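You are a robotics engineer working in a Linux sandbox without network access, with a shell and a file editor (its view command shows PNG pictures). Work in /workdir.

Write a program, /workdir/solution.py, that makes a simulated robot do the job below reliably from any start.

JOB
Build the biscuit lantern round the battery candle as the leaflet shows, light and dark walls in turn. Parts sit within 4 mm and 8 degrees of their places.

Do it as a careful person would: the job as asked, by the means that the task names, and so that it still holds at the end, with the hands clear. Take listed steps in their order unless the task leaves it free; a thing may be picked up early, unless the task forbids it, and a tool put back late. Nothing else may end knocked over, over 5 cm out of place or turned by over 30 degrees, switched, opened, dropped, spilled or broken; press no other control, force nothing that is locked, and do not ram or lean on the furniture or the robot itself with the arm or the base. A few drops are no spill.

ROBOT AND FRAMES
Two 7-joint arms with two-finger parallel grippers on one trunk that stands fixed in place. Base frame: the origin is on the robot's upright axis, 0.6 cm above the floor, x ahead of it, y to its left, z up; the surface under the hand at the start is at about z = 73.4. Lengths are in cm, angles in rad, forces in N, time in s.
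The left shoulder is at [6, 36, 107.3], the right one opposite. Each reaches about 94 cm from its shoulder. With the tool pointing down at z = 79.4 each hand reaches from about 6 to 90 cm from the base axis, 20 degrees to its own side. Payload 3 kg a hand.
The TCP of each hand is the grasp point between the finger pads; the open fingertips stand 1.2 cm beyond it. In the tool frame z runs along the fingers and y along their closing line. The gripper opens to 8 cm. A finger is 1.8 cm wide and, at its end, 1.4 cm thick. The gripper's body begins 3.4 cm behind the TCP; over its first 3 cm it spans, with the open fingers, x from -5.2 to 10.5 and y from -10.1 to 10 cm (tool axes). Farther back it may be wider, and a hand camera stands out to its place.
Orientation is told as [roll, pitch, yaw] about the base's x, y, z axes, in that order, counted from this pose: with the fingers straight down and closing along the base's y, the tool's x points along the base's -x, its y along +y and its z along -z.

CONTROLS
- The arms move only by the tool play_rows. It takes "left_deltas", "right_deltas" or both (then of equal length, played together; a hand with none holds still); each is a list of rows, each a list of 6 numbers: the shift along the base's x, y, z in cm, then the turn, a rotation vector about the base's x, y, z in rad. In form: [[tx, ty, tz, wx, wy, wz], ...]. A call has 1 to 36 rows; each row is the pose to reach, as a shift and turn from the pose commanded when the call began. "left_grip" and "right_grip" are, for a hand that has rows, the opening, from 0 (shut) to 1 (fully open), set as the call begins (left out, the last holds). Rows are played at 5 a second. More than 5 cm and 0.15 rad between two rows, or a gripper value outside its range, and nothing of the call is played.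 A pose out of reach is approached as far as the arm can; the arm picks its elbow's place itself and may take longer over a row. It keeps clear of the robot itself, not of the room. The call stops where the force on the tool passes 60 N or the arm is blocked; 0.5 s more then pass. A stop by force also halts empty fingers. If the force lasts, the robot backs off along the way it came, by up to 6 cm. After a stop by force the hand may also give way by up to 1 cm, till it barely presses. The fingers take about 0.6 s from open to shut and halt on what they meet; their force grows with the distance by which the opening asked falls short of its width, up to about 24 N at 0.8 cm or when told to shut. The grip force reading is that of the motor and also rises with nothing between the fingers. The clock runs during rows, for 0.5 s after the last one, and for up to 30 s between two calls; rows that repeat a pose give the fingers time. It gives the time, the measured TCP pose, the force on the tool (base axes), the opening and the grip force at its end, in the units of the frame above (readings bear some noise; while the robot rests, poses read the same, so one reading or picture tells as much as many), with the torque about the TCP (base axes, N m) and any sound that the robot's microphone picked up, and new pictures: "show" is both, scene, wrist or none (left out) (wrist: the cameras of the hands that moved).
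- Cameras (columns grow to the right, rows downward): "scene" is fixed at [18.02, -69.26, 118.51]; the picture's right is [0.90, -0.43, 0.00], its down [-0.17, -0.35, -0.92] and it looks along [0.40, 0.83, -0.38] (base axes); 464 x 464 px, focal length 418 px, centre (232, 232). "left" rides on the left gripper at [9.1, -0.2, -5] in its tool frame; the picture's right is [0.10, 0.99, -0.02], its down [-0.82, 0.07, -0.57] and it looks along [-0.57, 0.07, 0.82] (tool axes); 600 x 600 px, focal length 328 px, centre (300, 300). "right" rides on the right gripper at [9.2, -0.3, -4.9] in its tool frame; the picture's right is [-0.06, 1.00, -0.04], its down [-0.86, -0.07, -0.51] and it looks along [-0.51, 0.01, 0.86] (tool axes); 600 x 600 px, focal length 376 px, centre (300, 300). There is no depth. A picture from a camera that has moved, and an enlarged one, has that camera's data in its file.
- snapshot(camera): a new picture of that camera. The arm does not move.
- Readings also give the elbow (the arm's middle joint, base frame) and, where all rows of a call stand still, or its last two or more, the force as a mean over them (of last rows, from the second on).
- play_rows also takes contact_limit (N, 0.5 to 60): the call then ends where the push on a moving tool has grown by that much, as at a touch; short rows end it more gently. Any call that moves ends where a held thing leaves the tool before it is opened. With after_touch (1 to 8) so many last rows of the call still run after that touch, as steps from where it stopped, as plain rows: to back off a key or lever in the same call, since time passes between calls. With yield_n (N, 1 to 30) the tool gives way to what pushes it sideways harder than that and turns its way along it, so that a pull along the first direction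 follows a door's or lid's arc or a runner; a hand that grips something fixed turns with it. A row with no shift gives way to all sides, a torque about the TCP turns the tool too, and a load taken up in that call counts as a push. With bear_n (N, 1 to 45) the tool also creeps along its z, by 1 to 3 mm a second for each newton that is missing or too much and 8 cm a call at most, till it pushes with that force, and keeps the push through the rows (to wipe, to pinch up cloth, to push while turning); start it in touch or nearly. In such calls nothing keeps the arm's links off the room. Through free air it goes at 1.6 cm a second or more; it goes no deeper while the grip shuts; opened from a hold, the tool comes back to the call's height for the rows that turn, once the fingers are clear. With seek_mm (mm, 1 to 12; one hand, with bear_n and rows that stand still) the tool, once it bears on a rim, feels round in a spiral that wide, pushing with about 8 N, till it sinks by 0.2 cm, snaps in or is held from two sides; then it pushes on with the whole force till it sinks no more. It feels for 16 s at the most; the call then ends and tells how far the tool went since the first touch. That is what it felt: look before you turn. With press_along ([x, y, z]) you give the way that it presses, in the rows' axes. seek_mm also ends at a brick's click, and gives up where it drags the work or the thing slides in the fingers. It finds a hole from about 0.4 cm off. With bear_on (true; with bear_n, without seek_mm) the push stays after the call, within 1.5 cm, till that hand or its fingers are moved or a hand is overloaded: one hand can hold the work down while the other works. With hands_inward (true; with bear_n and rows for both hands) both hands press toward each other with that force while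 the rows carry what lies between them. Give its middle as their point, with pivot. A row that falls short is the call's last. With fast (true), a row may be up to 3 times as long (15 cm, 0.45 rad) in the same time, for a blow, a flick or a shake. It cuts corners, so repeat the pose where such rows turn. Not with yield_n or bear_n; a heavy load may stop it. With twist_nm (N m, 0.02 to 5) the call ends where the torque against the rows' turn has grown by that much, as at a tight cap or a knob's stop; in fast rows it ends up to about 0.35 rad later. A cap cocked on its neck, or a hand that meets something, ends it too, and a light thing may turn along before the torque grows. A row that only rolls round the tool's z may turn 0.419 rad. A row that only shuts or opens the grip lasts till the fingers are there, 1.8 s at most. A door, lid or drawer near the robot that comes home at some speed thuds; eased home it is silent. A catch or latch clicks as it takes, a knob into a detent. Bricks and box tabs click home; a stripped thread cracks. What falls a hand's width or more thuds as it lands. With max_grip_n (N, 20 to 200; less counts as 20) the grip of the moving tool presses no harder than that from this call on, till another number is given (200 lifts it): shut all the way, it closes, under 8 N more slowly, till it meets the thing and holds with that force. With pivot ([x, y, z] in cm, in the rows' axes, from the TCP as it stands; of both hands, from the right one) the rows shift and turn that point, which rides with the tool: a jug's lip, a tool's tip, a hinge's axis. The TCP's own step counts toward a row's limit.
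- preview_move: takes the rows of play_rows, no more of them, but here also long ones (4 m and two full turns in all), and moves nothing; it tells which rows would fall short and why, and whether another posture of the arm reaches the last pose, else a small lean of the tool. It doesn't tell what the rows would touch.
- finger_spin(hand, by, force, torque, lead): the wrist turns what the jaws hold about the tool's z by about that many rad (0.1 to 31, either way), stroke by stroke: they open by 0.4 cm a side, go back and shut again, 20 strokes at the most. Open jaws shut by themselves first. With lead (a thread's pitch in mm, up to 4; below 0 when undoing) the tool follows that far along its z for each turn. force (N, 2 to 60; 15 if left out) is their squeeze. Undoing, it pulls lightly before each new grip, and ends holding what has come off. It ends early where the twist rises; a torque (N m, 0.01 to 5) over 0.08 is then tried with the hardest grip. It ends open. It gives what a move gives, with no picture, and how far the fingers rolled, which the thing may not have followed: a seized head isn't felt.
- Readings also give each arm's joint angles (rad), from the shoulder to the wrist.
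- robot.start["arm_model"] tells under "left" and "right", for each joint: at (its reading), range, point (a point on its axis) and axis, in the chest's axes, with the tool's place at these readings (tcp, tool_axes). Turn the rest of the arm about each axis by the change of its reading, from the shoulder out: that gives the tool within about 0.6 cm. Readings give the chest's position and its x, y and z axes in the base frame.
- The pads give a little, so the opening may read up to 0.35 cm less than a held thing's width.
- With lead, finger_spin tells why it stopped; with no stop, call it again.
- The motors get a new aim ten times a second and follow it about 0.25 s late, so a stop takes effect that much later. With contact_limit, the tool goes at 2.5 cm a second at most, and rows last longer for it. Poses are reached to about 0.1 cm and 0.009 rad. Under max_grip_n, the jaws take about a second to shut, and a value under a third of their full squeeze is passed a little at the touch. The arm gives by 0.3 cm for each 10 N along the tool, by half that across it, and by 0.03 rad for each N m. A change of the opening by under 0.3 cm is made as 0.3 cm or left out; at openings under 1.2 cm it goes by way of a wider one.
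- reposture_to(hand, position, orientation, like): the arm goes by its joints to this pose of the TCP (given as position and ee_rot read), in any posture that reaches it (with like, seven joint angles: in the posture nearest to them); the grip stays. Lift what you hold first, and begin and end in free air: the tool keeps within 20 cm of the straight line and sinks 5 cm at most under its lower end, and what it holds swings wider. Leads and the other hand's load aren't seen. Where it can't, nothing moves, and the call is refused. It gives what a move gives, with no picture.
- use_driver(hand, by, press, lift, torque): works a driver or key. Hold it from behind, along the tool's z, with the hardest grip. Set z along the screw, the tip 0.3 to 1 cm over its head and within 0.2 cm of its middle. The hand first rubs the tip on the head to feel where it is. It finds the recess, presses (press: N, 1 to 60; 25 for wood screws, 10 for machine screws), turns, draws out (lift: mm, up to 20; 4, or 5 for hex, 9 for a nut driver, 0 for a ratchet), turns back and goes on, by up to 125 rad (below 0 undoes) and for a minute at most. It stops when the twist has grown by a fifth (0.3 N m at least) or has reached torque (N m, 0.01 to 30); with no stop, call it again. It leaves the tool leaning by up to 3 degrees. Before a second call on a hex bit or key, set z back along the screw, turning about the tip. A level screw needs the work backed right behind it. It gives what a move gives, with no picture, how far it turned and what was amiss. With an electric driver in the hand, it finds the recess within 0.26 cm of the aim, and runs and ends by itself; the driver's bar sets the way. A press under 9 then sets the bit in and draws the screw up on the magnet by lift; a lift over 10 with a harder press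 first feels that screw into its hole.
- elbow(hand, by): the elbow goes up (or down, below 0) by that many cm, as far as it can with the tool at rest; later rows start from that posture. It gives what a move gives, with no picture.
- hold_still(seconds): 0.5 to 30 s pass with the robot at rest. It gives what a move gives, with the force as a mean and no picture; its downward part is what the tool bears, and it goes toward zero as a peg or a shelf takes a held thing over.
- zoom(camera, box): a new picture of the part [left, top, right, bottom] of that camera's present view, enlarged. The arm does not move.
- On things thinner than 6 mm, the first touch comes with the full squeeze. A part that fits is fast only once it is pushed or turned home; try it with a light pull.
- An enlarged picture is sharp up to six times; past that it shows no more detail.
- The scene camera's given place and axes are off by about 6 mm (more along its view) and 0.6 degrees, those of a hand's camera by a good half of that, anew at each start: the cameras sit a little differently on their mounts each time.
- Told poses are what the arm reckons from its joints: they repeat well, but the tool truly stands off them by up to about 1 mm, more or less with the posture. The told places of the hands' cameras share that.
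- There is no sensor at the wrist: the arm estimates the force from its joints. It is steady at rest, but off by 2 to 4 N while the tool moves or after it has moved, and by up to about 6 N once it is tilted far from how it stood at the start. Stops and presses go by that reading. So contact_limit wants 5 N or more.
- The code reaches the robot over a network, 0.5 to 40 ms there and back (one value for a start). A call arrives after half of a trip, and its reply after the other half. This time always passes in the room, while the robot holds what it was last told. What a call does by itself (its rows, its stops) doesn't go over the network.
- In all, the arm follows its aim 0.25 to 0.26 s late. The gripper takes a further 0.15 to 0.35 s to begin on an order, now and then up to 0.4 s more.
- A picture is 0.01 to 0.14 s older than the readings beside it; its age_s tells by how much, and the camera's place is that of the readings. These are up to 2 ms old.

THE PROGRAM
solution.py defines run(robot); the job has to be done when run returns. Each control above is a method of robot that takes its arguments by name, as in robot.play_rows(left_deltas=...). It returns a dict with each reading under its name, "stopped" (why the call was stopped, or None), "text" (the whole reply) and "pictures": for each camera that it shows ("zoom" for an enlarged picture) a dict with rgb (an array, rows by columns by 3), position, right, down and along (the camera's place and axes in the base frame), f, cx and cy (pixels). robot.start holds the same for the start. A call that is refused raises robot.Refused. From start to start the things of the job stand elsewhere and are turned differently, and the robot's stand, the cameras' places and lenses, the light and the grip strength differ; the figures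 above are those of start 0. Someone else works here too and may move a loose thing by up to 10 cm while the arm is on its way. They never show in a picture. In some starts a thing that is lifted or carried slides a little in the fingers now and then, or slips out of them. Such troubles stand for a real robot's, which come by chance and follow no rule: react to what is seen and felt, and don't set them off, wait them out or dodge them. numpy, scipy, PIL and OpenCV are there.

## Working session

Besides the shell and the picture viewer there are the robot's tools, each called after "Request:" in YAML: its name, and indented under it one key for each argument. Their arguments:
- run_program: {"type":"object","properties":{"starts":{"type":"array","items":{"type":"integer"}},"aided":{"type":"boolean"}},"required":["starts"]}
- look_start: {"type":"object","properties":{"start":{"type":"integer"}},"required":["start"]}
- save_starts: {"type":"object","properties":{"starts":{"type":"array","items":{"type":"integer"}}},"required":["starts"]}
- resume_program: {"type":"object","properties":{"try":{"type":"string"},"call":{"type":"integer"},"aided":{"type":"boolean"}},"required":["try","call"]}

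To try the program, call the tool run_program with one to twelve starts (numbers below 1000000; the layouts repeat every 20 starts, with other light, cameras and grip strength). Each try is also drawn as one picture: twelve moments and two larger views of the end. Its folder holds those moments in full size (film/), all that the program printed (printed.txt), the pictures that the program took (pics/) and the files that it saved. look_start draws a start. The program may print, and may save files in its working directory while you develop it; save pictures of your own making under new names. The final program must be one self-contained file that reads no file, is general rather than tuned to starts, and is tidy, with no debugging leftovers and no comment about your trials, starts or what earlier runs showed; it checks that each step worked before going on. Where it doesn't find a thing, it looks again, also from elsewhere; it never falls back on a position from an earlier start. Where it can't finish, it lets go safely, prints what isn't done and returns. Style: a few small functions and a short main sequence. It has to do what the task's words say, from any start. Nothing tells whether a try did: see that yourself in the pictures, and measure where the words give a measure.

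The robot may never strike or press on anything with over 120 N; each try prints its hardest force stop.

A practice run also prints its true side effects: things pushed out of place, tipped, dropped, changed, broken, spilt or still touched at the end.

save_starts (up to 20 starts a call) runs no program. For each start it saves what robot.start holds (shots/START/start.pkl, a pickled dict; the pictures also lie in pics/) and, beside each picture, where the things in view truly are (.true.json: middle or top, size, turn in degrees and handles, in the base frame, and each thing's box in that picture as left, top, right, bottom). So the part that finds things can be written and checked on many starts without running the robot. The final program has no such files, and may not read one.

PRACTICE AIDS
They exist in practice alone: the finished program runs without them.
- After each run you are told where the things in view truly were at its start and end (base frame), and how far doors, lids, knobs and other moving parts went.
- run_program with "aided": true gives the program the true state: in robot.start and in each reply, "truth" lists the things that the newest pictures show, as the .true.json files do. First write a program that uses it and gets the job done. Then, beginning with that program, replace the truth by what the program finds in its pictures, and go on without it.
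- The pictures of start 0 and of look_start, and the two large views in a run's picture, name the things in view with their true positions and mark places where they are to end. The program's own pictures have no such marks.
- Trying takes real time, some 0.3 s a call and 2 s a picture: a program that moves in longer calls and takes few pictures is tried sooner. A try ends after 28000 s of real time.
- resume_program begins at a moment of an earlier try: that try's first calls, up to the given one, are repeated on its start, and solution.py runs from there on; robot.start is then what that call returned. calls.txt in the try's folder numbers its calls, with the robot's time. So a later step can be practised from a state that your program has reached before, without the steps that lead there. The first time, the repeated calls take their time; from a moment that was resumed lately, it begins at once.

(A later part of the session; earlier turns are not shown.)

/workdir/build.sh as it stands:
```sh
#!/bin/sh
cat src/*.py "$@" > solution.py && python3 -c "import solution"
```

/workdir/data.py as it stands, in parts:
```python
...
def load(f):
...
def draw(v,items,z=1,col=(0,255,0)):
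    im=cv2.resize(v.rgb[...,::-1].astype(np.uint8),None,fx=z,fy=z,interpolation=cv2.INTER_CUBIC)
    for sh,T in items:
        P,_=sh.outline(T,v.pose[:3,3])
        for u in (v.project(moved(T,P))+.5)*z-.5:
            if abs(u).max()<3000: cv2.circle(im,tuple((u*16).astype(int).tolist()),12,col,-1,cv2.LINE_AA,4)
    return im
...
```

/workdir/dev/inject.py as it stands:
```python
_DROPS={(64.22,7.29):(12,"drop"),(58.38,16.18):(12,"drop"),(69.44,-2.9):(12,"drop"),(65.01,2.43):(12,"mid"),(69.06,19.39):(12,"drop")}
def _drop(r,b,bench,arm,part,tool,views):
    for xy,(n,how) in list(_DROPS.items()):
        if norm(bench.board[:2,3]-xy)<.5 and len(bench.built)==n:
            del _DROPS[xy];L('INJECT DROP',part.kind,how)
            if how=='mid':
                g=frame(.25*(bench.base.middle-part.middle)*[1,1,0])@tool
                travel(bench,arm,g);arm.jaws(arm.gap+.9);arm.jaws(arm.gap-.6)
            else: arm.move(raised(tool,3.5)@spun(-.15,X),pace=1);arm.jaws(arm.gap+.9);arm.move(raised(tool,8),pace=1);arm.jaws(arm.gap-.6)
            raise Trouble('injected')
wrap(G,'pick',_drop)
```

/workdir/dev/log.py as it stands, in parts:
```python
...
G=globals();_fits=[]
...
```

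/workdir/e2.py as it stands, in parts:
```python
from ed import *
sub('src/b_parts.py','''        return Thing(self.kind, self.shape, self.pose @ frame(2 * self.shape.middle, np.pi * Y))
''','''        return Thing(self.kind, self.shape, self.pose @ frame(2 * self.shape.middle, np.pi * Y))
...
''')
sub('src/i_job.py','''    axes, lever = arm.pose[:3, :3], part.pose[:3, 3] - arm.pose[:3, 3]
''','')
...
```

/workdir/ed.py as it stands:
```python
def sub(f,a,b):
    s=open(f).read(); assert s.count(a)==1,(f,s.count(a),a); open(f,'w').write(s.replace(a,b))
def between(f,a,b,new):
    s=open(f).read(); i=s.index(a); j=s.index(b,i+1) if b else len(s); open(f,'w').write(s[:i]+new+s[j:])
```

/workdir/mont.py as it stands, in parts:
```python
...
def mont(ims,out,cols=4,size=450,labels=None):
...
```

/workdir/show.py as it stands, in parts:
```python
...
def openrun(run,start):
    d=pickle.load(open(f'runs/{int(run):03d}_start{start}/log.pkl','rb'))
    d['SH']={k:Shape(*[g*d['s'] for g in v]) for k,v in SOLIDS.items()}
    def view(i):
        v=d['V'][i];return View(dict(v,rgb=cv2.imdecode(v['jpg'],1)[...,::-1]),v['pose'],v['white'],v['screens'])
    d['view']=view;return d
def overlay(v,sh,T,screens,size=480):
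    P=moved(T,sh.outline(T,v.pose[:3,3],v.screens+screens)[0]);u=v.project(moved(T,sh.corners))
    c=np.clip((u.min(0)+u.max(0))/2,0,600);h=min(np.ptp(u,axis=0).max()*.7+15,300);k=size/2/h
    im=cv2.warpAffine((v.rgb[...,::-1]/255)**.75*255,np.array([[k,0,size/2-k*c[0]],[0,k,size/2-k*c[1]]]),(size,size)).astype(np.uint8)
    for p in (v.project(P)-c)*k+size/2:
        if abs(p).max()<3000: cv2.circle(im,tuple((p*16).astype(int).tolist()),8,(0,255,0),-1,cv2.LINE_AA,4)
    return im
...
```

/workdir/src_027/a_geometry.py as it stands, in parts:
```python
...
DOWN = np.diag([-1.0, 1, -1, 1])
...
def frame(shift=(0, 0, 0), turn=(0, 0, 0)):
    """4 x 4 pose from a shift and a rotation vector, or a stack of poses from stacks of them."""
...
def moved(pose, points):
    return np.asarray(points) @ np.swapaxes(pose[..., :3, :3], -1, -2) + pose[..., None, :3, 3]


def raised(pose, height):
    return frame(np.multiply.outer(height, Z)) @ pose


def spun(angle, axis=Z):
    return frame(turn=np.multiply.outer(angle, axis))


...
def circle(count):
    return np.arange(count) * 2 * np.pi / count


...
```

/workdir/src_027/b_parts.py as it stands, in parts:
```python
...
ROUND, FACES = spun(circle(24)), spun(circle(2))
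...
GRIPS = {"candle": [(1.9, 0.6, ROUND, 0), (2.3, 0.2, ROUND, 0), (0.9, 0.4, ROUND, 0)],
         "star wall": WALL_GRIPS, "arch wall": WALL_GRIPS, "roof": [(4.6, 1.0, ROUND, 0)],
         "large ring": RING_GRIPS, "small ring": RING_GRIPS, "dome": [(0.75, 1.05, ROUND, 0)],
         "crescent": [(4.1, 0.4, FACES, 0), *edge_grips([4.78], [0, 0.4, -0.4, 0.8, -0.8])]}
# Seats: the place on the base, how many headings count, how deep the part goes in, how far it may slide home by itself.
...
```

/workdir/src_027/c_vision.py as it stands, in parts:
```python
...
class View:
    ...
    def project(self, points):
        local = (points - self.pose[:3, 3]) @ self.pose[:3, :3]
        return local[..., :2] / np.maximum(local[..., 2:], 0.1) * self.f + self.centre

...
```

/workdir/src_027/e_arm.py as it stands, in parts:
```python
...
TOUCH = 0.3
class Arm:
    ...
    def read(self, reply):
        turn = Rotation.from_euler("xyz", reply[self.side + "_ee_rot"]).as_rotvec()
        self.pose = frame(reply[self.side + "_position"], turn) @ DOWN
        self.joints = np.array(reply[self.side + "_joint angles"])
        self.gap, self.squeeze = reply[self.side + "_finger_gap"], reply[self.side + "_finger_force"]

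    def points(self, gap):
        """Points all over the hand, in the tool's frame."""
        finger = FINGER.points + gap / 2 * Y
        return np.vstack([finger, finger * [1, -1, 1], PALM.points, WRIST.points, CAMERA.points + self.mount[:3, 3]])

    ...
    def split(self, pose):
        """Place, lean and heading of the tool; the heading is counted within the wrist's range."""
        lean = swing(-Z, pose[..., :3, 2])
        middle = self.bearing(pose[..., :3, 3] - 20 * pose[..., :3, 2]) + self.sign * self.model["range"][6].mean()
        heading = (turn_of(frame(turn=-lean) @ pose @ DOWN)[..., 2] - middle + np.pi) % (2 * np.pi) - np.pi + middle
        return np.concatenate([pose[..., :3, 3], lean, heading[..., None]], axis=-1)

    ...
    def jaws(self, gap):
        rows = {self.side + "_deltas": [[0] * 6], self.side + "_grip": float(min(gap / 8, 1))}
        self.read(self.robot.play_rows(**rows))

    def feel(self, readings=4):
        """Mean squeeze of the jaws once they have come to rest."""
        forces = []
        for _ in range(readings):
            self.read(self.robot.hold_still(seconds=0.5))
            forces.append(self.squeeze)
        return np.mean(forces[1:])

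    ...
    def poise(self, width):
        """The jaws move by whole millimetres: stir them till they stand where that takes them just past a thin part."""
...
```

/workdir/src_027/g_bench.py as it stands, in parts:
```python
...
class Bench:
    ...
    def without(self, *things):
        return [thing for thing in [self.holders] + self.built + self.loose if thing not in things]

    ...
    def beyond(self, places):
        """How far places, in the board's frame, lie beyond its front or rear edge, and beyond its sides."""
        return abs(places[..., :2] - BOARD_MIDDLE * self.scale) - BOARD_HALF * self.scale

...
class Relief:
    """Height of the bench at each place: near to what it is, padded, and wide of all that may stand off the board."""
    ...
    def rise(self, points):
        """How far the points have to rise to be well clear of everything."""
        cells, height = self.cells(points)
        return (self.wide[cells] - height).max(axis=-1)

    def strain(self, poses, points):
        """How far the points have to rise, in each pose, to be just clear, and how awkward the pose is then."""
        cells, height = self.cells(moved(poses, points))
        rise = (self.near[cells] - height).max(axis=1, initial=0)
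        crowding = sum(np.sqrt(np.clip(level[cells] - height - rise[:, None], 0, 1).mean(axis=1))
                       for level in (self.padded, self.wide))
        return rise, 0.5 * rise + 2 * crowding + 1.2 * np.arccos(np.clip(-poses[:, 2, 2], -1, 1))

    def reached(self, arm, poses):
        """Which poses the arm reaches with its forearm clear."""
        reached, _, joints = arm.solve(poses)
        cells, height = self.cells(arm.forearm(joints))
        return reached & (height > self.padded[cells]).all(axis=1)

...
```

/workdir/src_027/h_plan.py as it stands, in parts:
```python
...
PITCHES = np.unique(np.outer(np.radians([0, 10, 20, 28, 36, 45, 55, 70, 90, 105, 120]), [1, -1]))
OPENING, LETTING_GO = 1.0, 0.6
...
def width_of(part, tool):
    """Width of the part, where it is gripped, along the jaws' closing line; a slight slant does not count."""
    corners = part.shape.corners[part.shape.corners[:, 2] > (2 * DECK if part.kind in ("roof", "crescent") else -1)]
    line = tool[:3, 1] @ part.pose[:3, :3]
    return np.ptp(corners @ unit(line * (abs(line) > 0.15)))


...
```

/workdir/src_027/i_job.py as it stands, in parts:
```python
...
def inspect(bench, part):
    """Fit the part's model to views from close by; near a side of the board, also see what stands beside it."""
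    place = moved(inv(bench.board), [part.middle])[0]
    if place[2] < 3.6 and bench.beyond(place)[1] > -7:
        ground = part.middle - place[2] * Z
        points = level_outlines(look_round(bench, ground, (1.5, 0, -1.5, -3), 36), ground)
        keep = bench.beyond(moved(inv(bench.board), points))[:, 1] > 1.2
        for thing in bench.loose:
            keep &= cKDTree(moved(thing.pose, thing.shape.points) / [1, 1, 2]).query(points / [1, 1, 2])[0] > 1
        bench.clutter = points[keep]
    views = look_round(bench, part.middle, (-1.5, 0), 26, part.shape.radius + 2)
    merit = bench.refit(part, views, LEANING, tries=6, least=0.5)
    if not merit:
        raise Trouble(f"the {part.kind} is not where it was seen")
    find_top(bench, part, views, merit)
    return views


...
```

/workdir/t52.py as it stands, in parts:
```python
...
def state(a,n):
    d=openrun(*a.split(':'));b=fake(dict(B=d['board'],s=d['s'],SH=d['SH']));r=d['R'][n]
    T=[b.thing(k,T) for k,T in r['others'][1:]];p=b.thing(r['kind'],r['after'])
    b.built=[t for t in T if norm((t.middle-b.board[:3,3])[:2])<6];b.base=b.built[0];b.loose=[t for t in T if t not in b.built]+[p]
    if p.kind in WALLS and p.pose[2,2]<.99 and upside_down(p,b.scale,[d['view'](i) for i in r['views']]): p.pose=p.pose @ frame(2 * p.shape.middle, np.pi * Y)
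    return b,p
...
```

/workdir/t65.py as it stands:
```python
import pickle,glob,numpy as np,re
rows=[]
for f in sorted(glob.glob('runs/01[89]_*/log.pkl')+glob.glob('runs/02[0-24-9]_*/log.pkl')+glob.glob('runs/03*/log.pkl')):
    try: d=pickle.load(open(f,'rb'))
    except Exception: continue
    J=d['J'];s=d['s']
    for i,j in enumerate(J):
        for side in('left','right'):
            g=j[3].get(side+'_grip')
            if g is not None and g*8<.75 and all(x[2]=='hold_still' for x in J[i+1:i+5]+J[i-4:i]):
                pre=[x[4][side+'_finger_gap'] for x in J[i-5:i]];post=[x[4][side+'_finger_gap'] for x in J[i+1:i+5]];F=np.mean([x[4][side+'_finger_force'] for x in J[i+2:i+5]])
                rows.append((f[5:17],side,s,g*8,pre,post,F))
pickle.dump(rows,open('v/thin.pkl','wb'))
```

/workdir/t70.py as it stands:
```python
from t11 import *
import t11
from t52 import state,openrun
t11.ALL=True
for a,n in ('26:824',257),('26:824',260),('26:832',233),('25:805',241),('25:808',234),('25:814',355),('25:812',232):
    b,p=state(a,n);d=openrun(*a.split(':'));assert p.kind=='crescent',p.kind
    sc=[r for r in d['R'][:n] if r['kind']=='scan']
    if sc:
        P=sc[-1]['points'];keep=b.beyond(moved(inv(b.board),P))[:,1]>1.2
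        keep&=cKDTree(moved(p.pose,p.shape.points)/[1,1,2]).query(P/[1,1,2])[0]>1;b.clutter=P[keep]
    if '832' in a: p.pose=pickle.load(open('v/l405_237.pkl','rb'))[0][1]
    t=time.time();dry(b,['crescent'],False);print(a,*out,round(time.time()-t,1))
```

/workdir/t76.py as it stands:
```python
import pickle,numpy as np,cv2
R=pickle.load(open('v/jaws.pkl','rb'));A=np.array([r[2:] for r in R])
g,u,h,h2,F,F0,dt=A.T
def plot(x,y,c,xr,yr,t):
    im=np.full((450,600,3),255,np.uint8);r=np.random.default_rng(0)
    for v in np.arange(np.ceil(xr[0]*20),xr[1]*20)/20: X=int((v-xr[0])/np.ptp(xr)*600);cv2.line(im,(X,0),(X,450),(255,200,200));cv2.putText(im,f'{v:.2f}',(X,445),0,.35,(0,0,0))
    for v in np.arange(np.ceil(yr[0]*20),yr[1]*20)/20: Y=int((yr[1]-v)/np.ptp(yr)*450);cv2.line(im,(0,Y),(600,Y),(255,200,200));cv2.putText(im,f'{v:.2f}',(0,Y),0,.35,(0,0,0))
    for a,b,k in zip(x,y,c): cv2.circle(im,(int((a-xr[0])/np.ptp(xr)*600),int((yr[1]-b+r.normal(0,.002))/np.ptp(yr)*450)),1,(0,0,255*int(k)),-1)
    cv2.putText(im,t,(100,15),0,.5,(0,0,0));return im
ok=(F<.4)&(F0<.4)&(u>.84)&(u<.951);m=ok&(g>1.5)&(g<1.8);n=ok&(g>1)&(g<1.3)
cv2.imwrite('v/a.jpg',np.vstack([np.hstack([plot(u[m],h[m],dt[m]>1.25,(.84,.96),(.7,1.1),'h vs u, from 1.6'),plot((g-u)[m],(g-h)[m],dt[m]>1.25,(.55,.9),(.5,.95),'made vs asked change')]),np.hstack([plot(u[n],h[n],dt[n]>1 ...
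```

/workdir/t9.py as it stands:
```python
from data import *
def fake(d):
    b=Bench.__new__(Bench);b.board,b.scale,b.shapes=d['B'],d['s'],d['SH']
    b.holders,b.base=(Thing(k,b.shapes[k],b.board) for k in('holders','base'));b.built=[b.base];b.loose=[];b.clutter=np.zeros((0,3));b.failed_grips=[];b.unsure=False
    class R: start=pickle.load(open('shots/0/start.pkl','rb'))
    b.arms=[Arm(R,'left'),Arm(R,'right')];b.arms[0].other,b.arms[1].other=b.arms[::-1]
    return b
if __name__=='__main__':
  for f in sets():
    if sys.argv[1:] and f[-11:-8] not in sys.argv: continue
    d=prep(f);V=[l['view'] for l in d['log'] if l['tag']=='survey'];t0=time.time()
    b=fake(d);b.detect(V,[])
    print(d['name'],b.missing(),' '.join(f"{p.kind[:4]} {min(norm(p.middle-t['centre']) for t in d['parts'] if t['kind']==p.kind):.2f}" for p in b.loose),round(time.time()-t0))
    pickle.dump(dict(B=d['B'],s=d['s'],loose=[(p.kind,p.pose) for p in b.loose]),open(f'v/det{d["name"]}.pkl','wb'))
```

View /workdir/v/a.jpg

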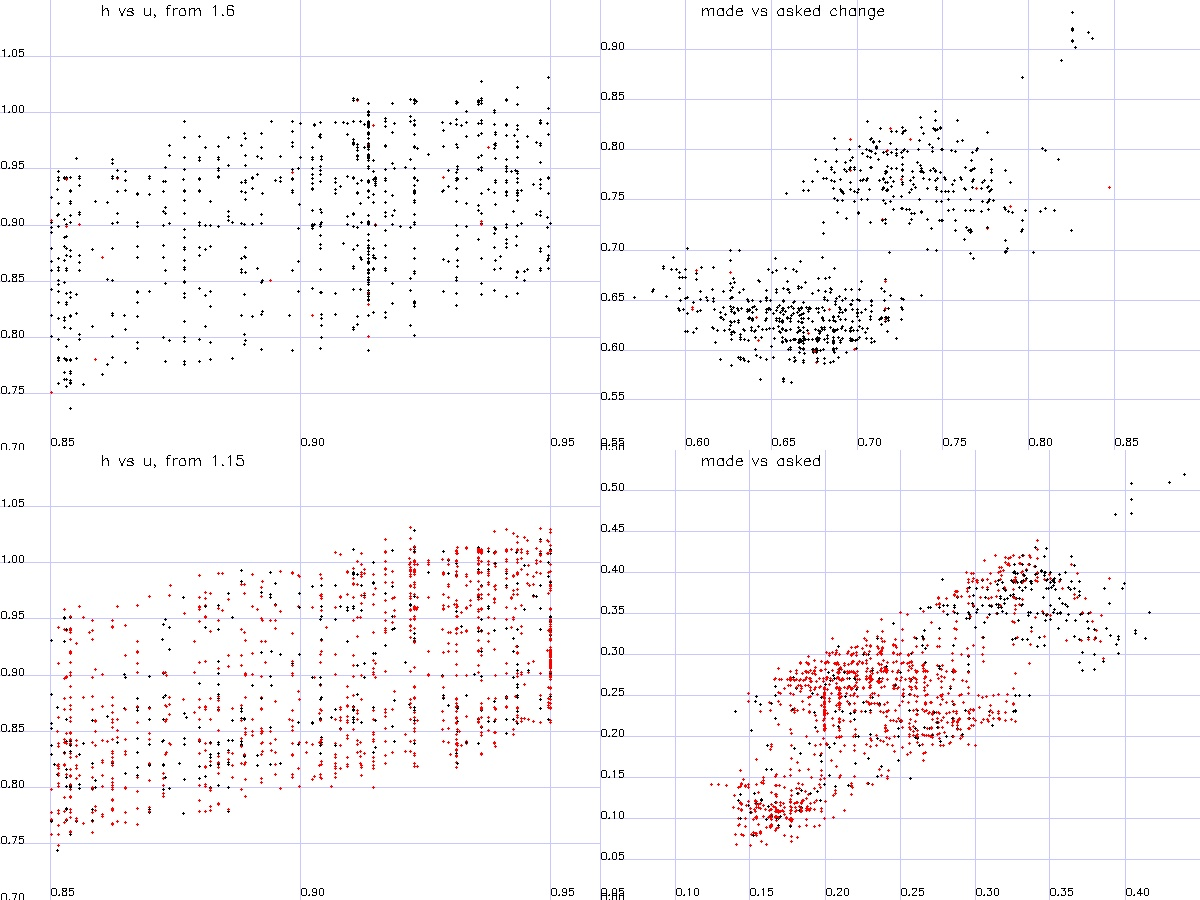

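```bash
cd /workdir && cat > t77.py <<'E'
exec(open('t76.py').read().split('ok=')[0])
Q=pickle.load(open('v/quantum.pkl','rb'));q=np.array([Q[r[0]][0] for r in R])
m=(F<.3)&(F0<.4)&(g-u>.38)&(g>1.35)&(h<1.7)&(g<3)&((u>.75)|(h>.72))
T=pickle.load(open('v/thin.pkl','rb'));G=np.array([r[4][-1] for r in T]);U=np.array([r[3] for r in T]);FF=np.array([r[6] for r in T]);H=np.array([r[5][-1] for r in T]);S=np.array([r[2] for r in T]);k=G>1.3
j=lambda x:x+np.random.default_rng(0).normal(0,.002,len(x))
ims=[plot(j(g[m]),h[m],q[m]>.028,(1.5,1.76),(.5,1.3),'h vs g')]
for lo,hi in(.56,.5701),(.5701,.6),(.6,.63),(.63,.655),(.655,.7):
    s=k&(U>lo)&(U<=hi);ims.append(plot(j(G[s]),FF[s]/20,H[s]>U[s]+.06,(1.5,1.76),(0,.25),f'F/20 vs g, ask {lo}-{hi}'))
cv2.imwrite('v/a.jpg',np.vstack([np.hstack(ims[:3]),np.hstack(ims[3:])]))
E
python3 t65.py; python3 t77.py
```

```text
(no output)
```

View /workdir/v/a.jpg

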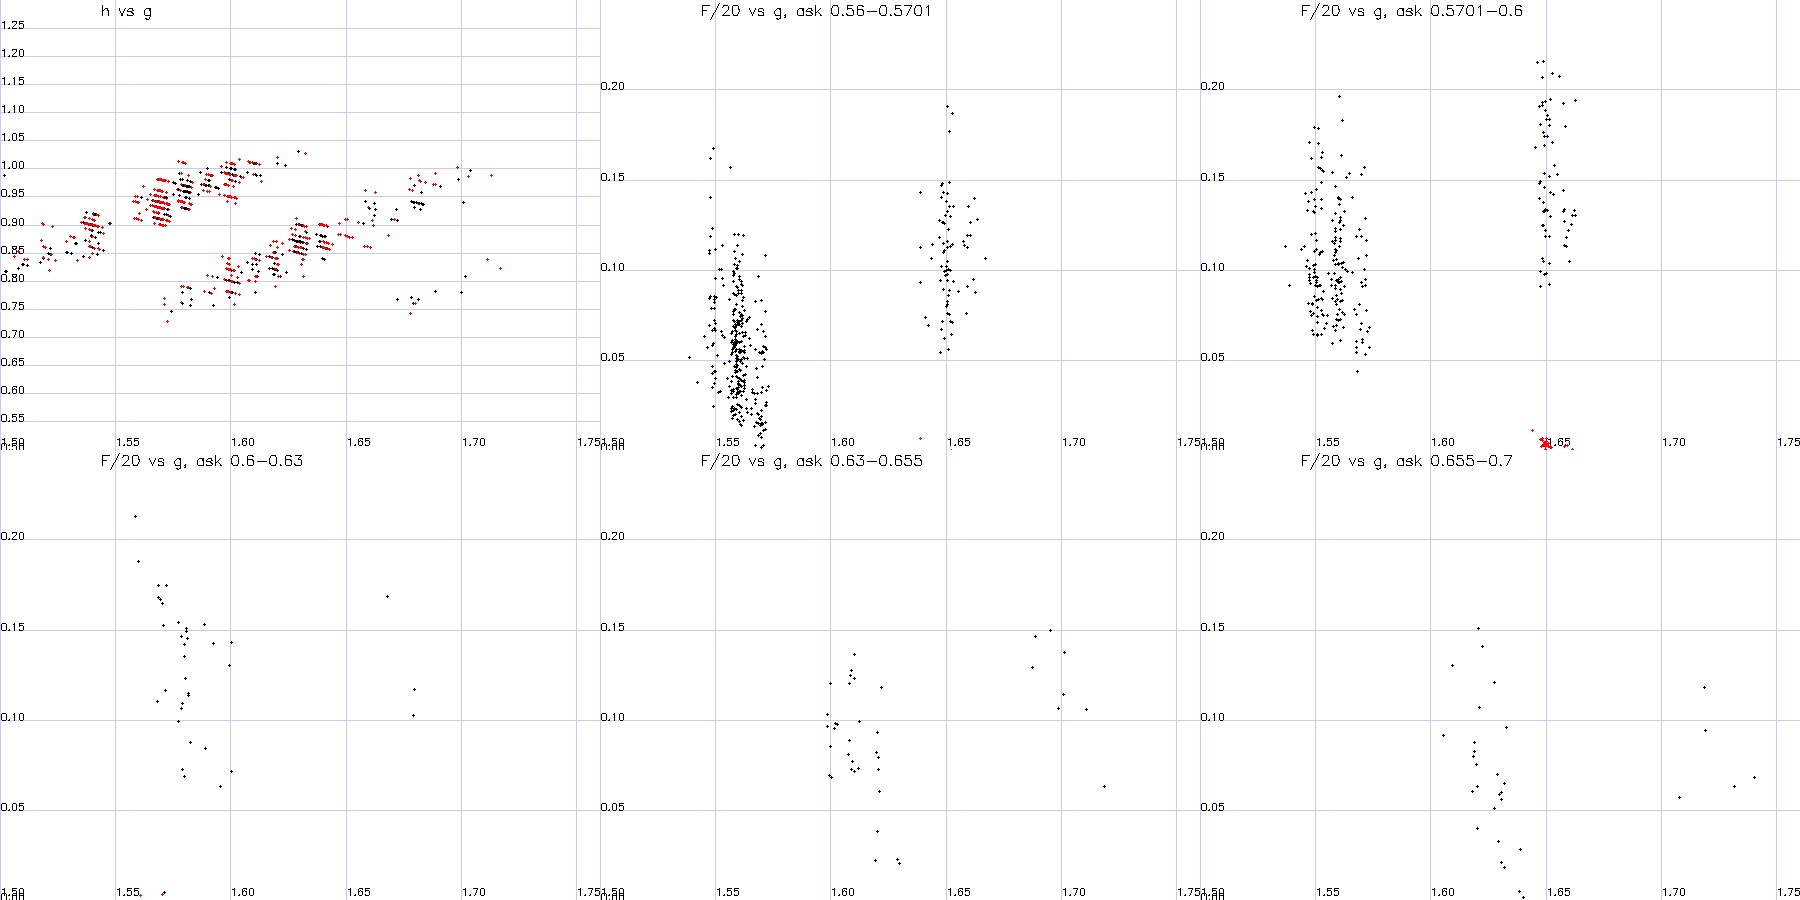

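```bash
cd /workdir && cat > e3.py <<'E'
from ed import *
between('src/e_arm.py','    def poise','    def picture','''    def poise(self, width):
        """The jaws close in fixed steps: stir them till they stand where these take them just past a thin part."""
        for stir in range(60):
            if abs((self.gap - width / 2 - 0.02) % 0.1 - 0.05) > 0.012 + 0.0004 * stir:
                self.jaws(self.rng.uniform(0.85, 0.95) if self.gap > 1.03 else self.rng.uniform(1.1, 1.19))
            elif self.gap < 1.3:
                self.jaws(1.6)
            else:
                return

    def pinch_thin(self, width, once):
        """As pinch, with jaws that have been poised; they are not stirred again round a part that would topple."""
        for enough in [TOUCH] * 4 if once else [1.0, 0.8, 0.6, 0.5, 0.4]:
            self.feel()
            self.jaws(max(width - 0.015, 0.57))
            if self.feel() > enough:
                return True
            self.jaws(1.6 if once else 1.15)
            if not once:
                self.jaws(0.95)
                self.poise(width)
        return False

''')
E
python3 e3.py
for s in 843 845; do grep -n -B6 -A1 "TROUBLE" runs/027_start$s/log.txt | cut -c1-330; done
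```

```text
8- 117.2 c60 plan dome cost 0.71 left [45.2   2.95 76.94  0.    0.02 -0.   -0.69] [58.27 16.21 90.7  -0.   -0.    0.   -0.15] 0.9s
9- 117.2 c60 plan candle cost 0.85 left [38.28 35.4  77.93  0.04 -0.16  0.    0.09] [58.28 16.21 79.76 -0.16 -0.06  0.   -1.2 ] 0.3s
10- 127.3 c64    fit#3 candle q0.84 col0.76 n1 [-0.06 0.10 0.02 | -1.3 -1.2 -0.4] 
11- 127.3 c64 plan candle cost 1.24 left [38.21 35.51 77.95  0.12 -0.33  0.   -2.79] [58.28 16.21 79.76  0.05  0.34 -0.   -0.15] 0.3s
12- 138.6 c67   play left {'contact_limit': 9} miss [1.23 0.07 -3.20 | -0.0 -0.2 -0.2] gap 4.61 0.1 F [-1.3 -2.   0.6] it fell short
13- 138.6 c67   TEXT ['left hand out of reach, approached as far as the arm can: row 6 (row 6: joint 4 at its end (1 is at the shoulder); short by 0.4 cm and 0.0 rad)', "left joints allow a turn about the tool's z of: [0.175, -5.411]"] [38.27 35.46 85.06  0.12 -0.33  0.   -2.79] [-0.274, -0.003, 0.661, 3.044, 0.963, -0.281, -3.3
14: 138.6 c67 TROUBLE the left arm stopped: it fell short
15- 154.2 c74 REPOSTURE left [-1.388, -1.058, 0.955, 2.546, 0.799, 1.443, -0.911] [-0.211, -0.559, -0.007, 2.611, -0.002, 1.089, -0.213] None
--
395-1060.6 c691    fit#232 crescent q0.87 col0.69 n1 [-0.01 0.03 0.00 | -0.1 -0.0 -0.2] 
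396-1064.0 c692   play right {'contact_limit': 9} miss [0.03 -0.03 0.04 | 0.0 -0.0 -0.0] gap 1.71 0.0 F [ 0.4 -0.4  0.9] 
397-1068.0 c696   feel 1.71 0.1
398-1073.1 c701   feel 0.7 1.1
399-1073.1 c701 PINCH 0.67 0.7 1.0 True 9s
400-1074.6 c702 INJECT DROP crescent drop
401:1079.2 c706 TROUBLE injected
402-1092.3 c718   feel 0.99 0.1
--
404-1121.0 c740 plan crescent cost 5.13 right [51.78 -9.9  77.19  0.2   0.78 -0.   -0.24] [56.91 16.03 94.4   0.08 -0.78  0.    0.11] 0.3s
405-1147.6 c750 scan#234 1996
406-1155.0 c754    fit#235 crescent q0.91 col0.60 n1 [-0.04 -0.01 -0.05 | -0.1 -1.7 -0.1] 
407-1155.0 c754 plan crescent cost 5.11 right [51.74 -9.9  77.21  0.2   0.75 -0.   -0.24] [56.88 16.03 94.44  0.08 -0.78  0.    0.11] 0.4s
408-1167.5 c757   play right {'contact_limit': 9} miss [0.22 0.12 -0.30 | 0.2 -0.4 0.3] gap 4.87 0.0 F [ 0.4  1.2 -0.2] stopped in row 16 (right hand): the force on the tool changed by as much as was asked; the commanded pose now lies on the row's line, as far along as the tool got
409-1167.5 c757   TEXT ["right joints allow a turn about the tool's z of: [1.92, -4.887]", "stopped in row 16 (right hand): the force on the tool changed by as much as was asked; the commanded pose now lies on the row's line, as far along as the tool got"] [51.82 -9.8  79.01  0.19  0.75 -0.   -0.25] [0.471, 0.744, -0.108, 1.744,
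410:1167.5 c757 TROUBLE the right arm stopped: stopped in row 16 (right hand): the force on the tool changed by as much as was asked; the commanded pose now lies on the row's line, as far along as the tool got
411-1193.5 c774 REPOSTURE right [0.319, -0.635, -0.496, 2.602, -0.311, 1.134, 0.049] [-0.213, -0.559, -0.003, 2.609, -0.003, 1.091, -0.216] None
312- 716.0 c479   feel 3.94 1.7
313- 723.7 c486   feel 3.91 3.4
314- 723.7 c486 PINCH 4.03 3.91 3.1 True 23s
315- 725.2 c487   play right {} miss [0.04 -0.01 -0.05 | -0.0 -0.3 0.2] gap 3.84 0.1 F [-0.4  0.8  0.6] stopped in row 5 (right hand): the held thing left the tool; the commanded pose is now the measured one
316- 725.2 c487   TEXT ["right joints allow a turn about the tool's z of: [2.793, -4.538]", 'stopped in row 5 (right hand): the held thing left the tool; the commanded pose is now the measured one'] [ 47.24 -11.64  78.43   0.    -0.01   0.     0.47] [0.606, 0.394, -0.058, 2.447, 0.082, 0.295, 0.002]
317- 735.4 c497   feel 3.84 0.1
318: 735.4 c497 TROUBLE the right arm stopped: stopped in row 5 (right hand): the held thing left the tool; the commanded pose is now the measured one
319- 748.7 c509   feel 3.84 0.1
```

```bash
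cd /workdir && ./build.sh && python3 show.py 27:844 8 9 26:824 9 10; grep -n "survey#" runs/027_start844/log.txt | sed -n 2,3p | cut -c1-500
```

```text
39: 211.4 c135 survey#11 [('dome', 50.3, 11.9, 75.6, 1), ('large', 49.9, -30.2, 74.0, 1), ('star ', 54.8, 15.6, 78.6, 0), ('small', 46.9, -16.9, 75.1, 0), ('candl', 59.8, 13.5, 76.2, 1), ('roof', 71.8, -20.4, 77.6, 0), ('star ', 62.4, 23.0, 78.6, 0), ('cresc', 50.6, -20.3, 77.4, 0), ('star ', 72.3, 23.0, 78.6, 0), ('arch ', 55.6, 25.5, 78.6, 0), ('arch ', 58.5, -14.2, 78.5, 2), ('arch ', 69.1, 14.7, 78.6, 1), (8,)]  []
```

View /workdir/v/a.jpg

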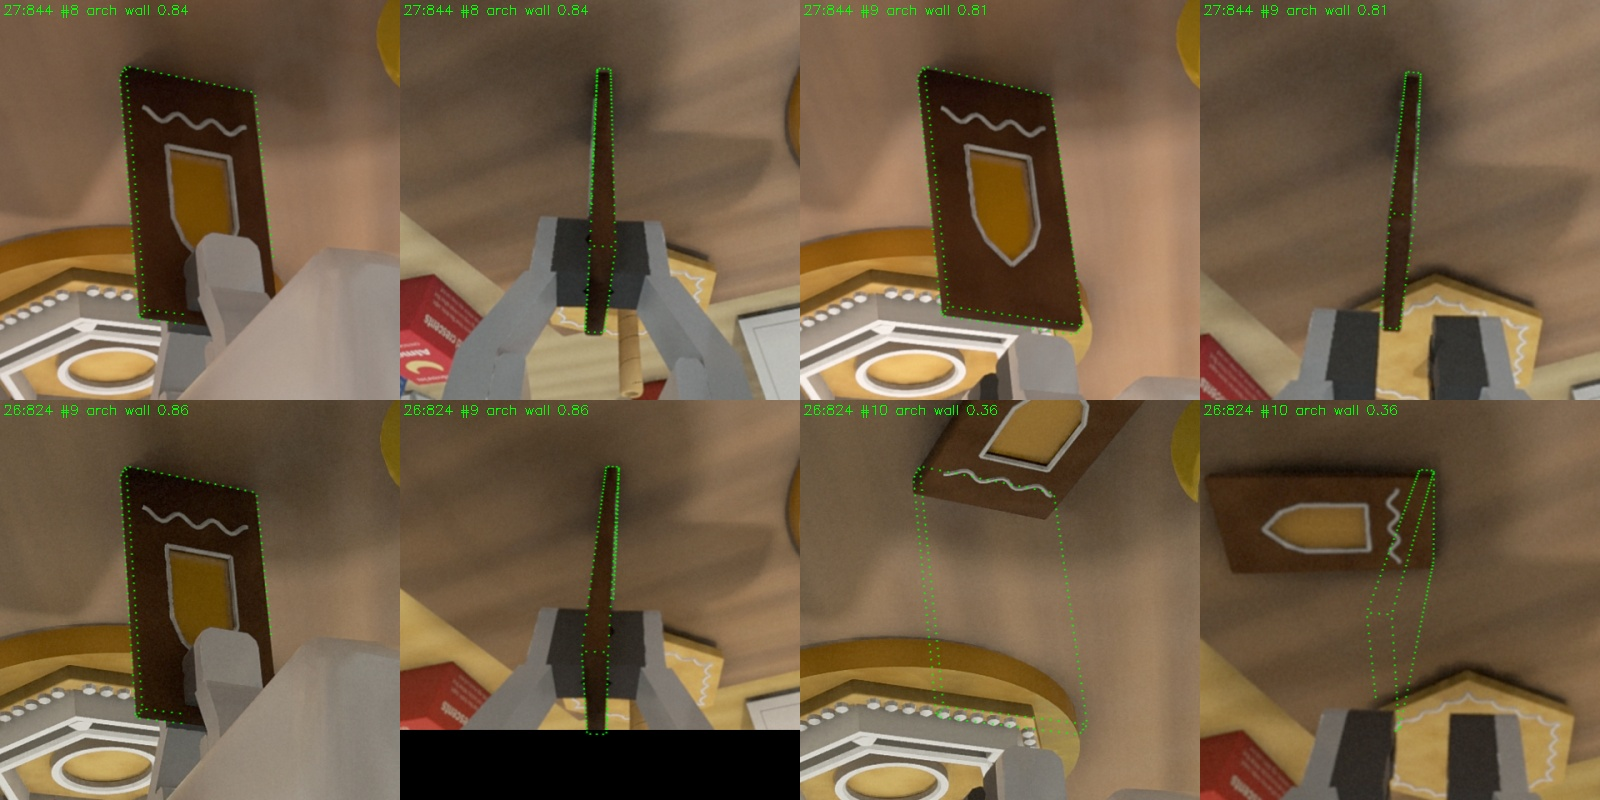

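```bash
cd /workdir && cat > t78.py <<'E'
from t52 import *
def full(a,n):
    b,p=state(a,n);d=openrun(*a.split(':'));sc=[r for r in d['R'][:n] if r['kind']=='scan']
    if sc:
        P=sc[-1]['points'];keep=b.beyond(moved(inv(b.board),P))[:,1]>1.2
        keep&=cKDTree(moved(p.pose,p.shape.points)/[1,1,2]).query(P/[1,1,2])[0]>1;b.clutter=P[keep]
    return b,p,d,sc
if __name__=='__main__':
  b,p,d,sc=full(sys.argv[1],int(sys.argv[2]));ims=[]
  print(inv(b.board)@p.pose,b.beyond(moved(inv(b.board),[p.middle])))
  for i in sc[-1]['views']:
    v=d['view'](i);im=draw(v,[(p.shape,p.pose)])
    k=len(im)/600
    for u in v.project(b.clutter): cv2.circle(im,tuple((u*k).astype(int).tolist()),1,(255,0,255),-1)
    ims.append(im)
  for i in d['R'][int(sys.argv[2])]['views']: ims.append(overlay(d['view'](i),p.shape,p.pose,[]))
  mont(ims,'v/a.jpg',3,500,['']*6)
  for cl in b.clutter,b.clutter[:0]:
    b.clutter=cl;rel=Relief(b,b.without(p));arm=b.arms[1];print('clutter',len(cl))
    for height,slack,headings,aw in GRIPS[p.kind][:6]:
        tools = p.pose @ frame(height * b.scale * Z) @ headings[:, None] @ DOWN @ spun(PITCHES, Y)
        ok=(tools[..., 2, 2] < -0.5) & (abs(tools[..., 2, 1]) < 0.25);tools=tools[0][ok[0]]
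        if not len(tools): continue
        w=width_of(p,tools[0]);rise,c=rel.strain(tools,arm.points(w+OPENING));tools=raised(tools,rise)
        print(aw,np.degrees(PITCHES[ok[0]]),rise.round(2),rel.reached(arm,tools)*1,moved(inv(tools) @ p.pose, p.shape.corners)[..., 2].min(axis=-1))
E
python3 t78.py 27:846 231
```

```text
[[  0.     1.    -0.01 -15.93]
 [ -0.16  -0.01  -0.99 -26.65]
 [ -0.99   0.01   0.16  -0.13]
 [  0.     0.     0.     1.  ]] [[-2.52  0.1 ]]
clutter 1688
0 [-120. -105.  -90.  -70.  -55.  -45.  -36.  -28.] [4.04 1.17 0.96 1.07 1.19 1.69 2.74 3.64] [0 0 0 1 1 1 1 1] [ 0.96 -0.64 -0.92 -1.05 -1.17 -0.95 -0.39 -0.1 ]
clutter 0
0 [-120. -105.  -90.  -70.  -55.  -45.  -36.  -28.] [4.04 0.93 0.   0.63 0.44 0.4  0.31 0.42] [0 0 0 1 1 1 1 1] [ 0.96 -0.86 -1.87 -1.47 -1.84 -2.   -2.12 -2.05]
```

View /workdir/v/a.jpg

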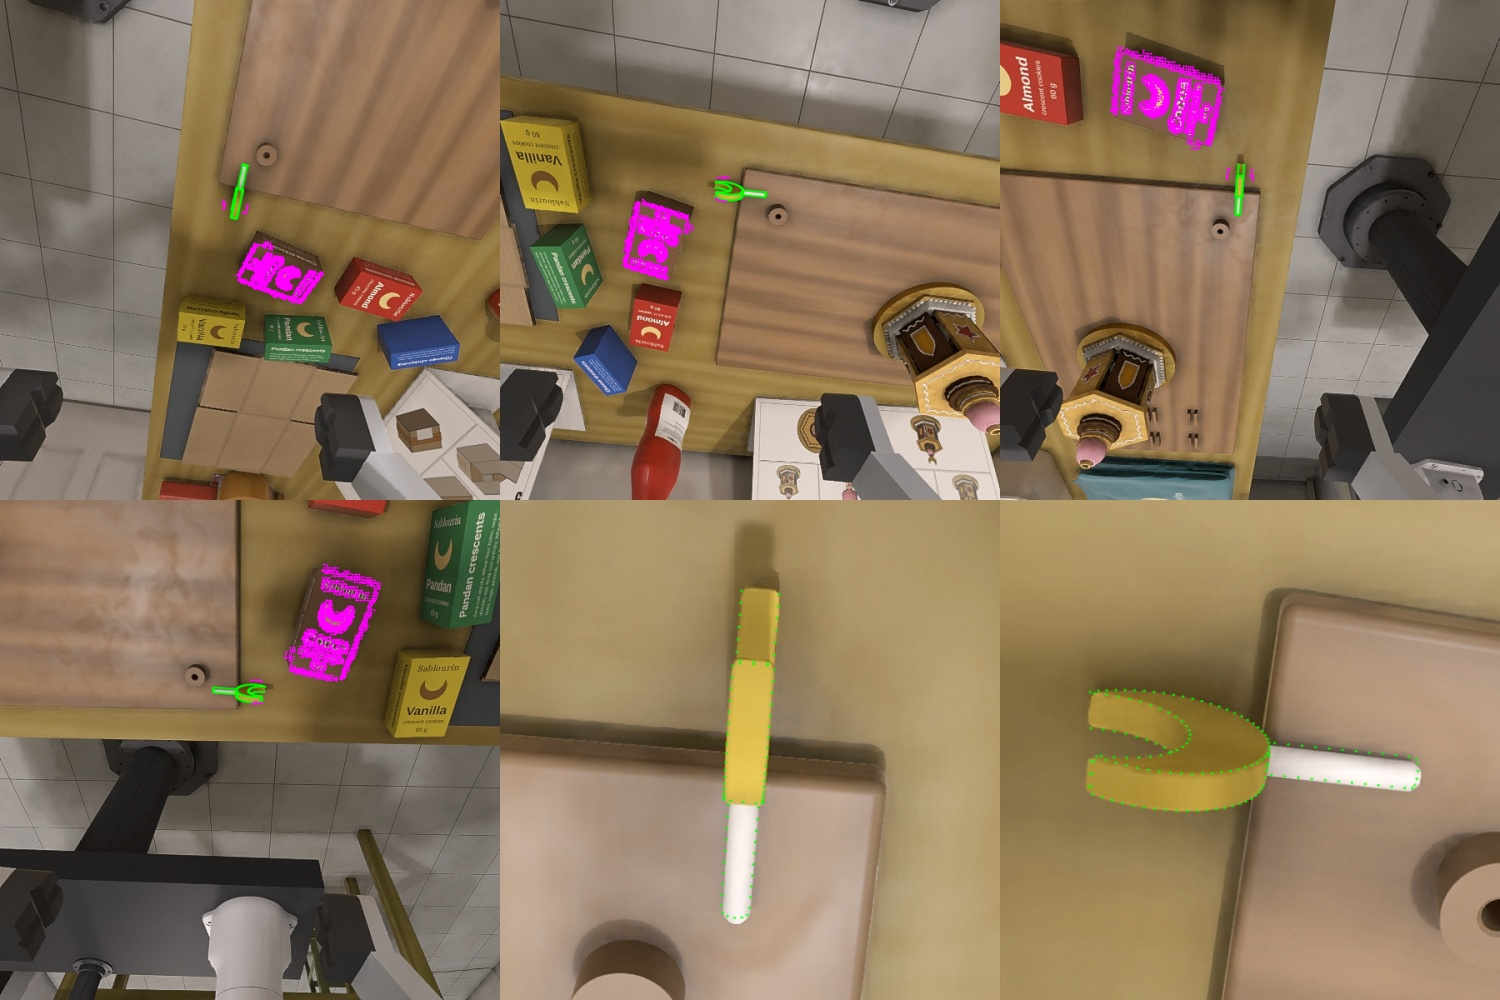

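```bash
cd /workdir && export OMP_NUM_THREADS=1; grep -n "def poise" -A26 src/e_arm.py; cat > e4.py <<'E'
from ed import *
sub('src/i_job.py','query(points / [1, 1, 2])[0] > 1\n','query(points / [1, 1, 2])[0] > 1.4\n')
sub('src/b_parts.py','[(4.1, 0.4, FACES, 0), *edge','[(4.1, 0.4, FACES, 0), (4.1, 1.2, FACES, 1.5), *edge')
E
python3 e4.py; ./build.sh
sed -i 's/\[0\]>1;/[0]>1.4;/' t70.py t78.py; sed -i "s/for a,n in (/for a,n in ('27:846',231),(/" t70.py; python3 t78.py 27:846 231; python3 t70.py
```

```text
168:    def poise(self, width):
169-        """The jaws close in fixed steps: stir them till they stand where these take them just past a thin part."""
170-        for stir in range(60):
171-            if abs((self.gap - width / 2 - 0.02) % 0.1 - 0.05) > 0.012 + 0.0004 * stir:
172-                self.jaws(self.rng.uniform(0.85, 0.95) if self.gap > 1.03 else self.rng.uniform(1.1, 1.19))
173-            elif self.gap < 1.3:
174-                self.jaws(1.6)
175-            else:
176-                return
177-
178-    def pinch_thin(self, width, once):
179-        """As pinch, with jaws that have been poised; they are not stirred again round a part that would topple."""
180-        for enough in [TOUCH] * 4 if once else [1.0, 0.8, 0.6, 0.5, 0.4]:
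181-            self.feel()
182-            self.jaws(max(width - 0.015, 0.57))
183-            if self.feel() > enough:
184-                return True
185-            self.jaws(1.6 if once else 1.15)
186-            if not once:
187-                self.jaws(0.95)
188-                self.poise(width)
189-        return False
190-
191-    def picture(self, target=None, radius=None):
192-        """The hand camera's whole view, or an enlarged one of a ball round the target."""
193-        camera, window = self.pose @ self.mount, [0, 0, self.width, self.width]
194-        if target is not None:
[[  0.     1.    -0.01 -15.93]
 [ -0.16  -0.01  -0.99 -26.65]
 [ -0.99   0.01   0.16  -0.13]
 [  0.     0.     0.     1.  ]] [[-2.52  0.1 ]]
clutter 1671
0 [-120. -105.  -90.  -70.  -55.  -45.  -36.  -28.] [4.04 0.93 0.   0.63 0.54 1.69 2.74 3.64] [0 0 0 1 1 1 1 1] [ 0.96 -0.86 -1.87 -1.47 -1.76 -0.95 -0.39 -0.1 ]
1.5 [-120. -105.  -90.  -70.  -55.  -45.  -36.  -28.] [4.04 0.93 0.   0.63 0.54 1.69 2.74 3.64] [0 0 0 1 1 1 1 1] [ 0.96 -0.86 -1.87 -1.47 -1.76 -0.95 -0.39 -0.1 ]
clutter 0
0 [-120. -105.  -90.  -70.  -55.  -45.  -36.  -28.] [4.04 0.93 0.   0.63 0.44 0.4  0.31 0.42] [0 0 0 1 1 1 1 1] [ 0.96 -0.86 -1.87 -1.47 -1.84 -2.   -2.12 -2.05]
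1.5 [-120. -105.  -90.  -70.  -55.  -45.  -36.  -28.] [4.04 0.93 0.   0.63 0.44 0.4  0.31 0.42] [0 0 0 1 1 1 1 1] [ 0.96 -0.86 -1.87 -1.47 -1.84 -2.   -2.12 -2.05]
27:846 cr:r26/55$4.7 0.2
26:824 ASIDE(cr:r18/11E$6.0L) cr:l35/58E$5.9 2.3
26:824 cr:r32/64E$8.4 0.3
26:832 cr:r50/58E$6.0 0.8
25:805 cr:l12/55 0.3
25:808 cr:l13/55 0.3
25:814 cr:r13/55 0.3
25:812 ASIDE(cr:r2/15E$4.2L) cr:r35/58E$5.5 3.2
```

```bash
cd /workdir && sed -i '1s/.*/_DROPS={(63.55,11.18):(12,"drop"),(69.06,-3.17):(12,"drop"),(69.79,3.76):(4,"drop"),(73.55,2.01):(8,"mid")}/' dev/inject.py && ./build.sh dev/log.py dev/inject.py && cp -r src src_028
```

```text
(no output)
```

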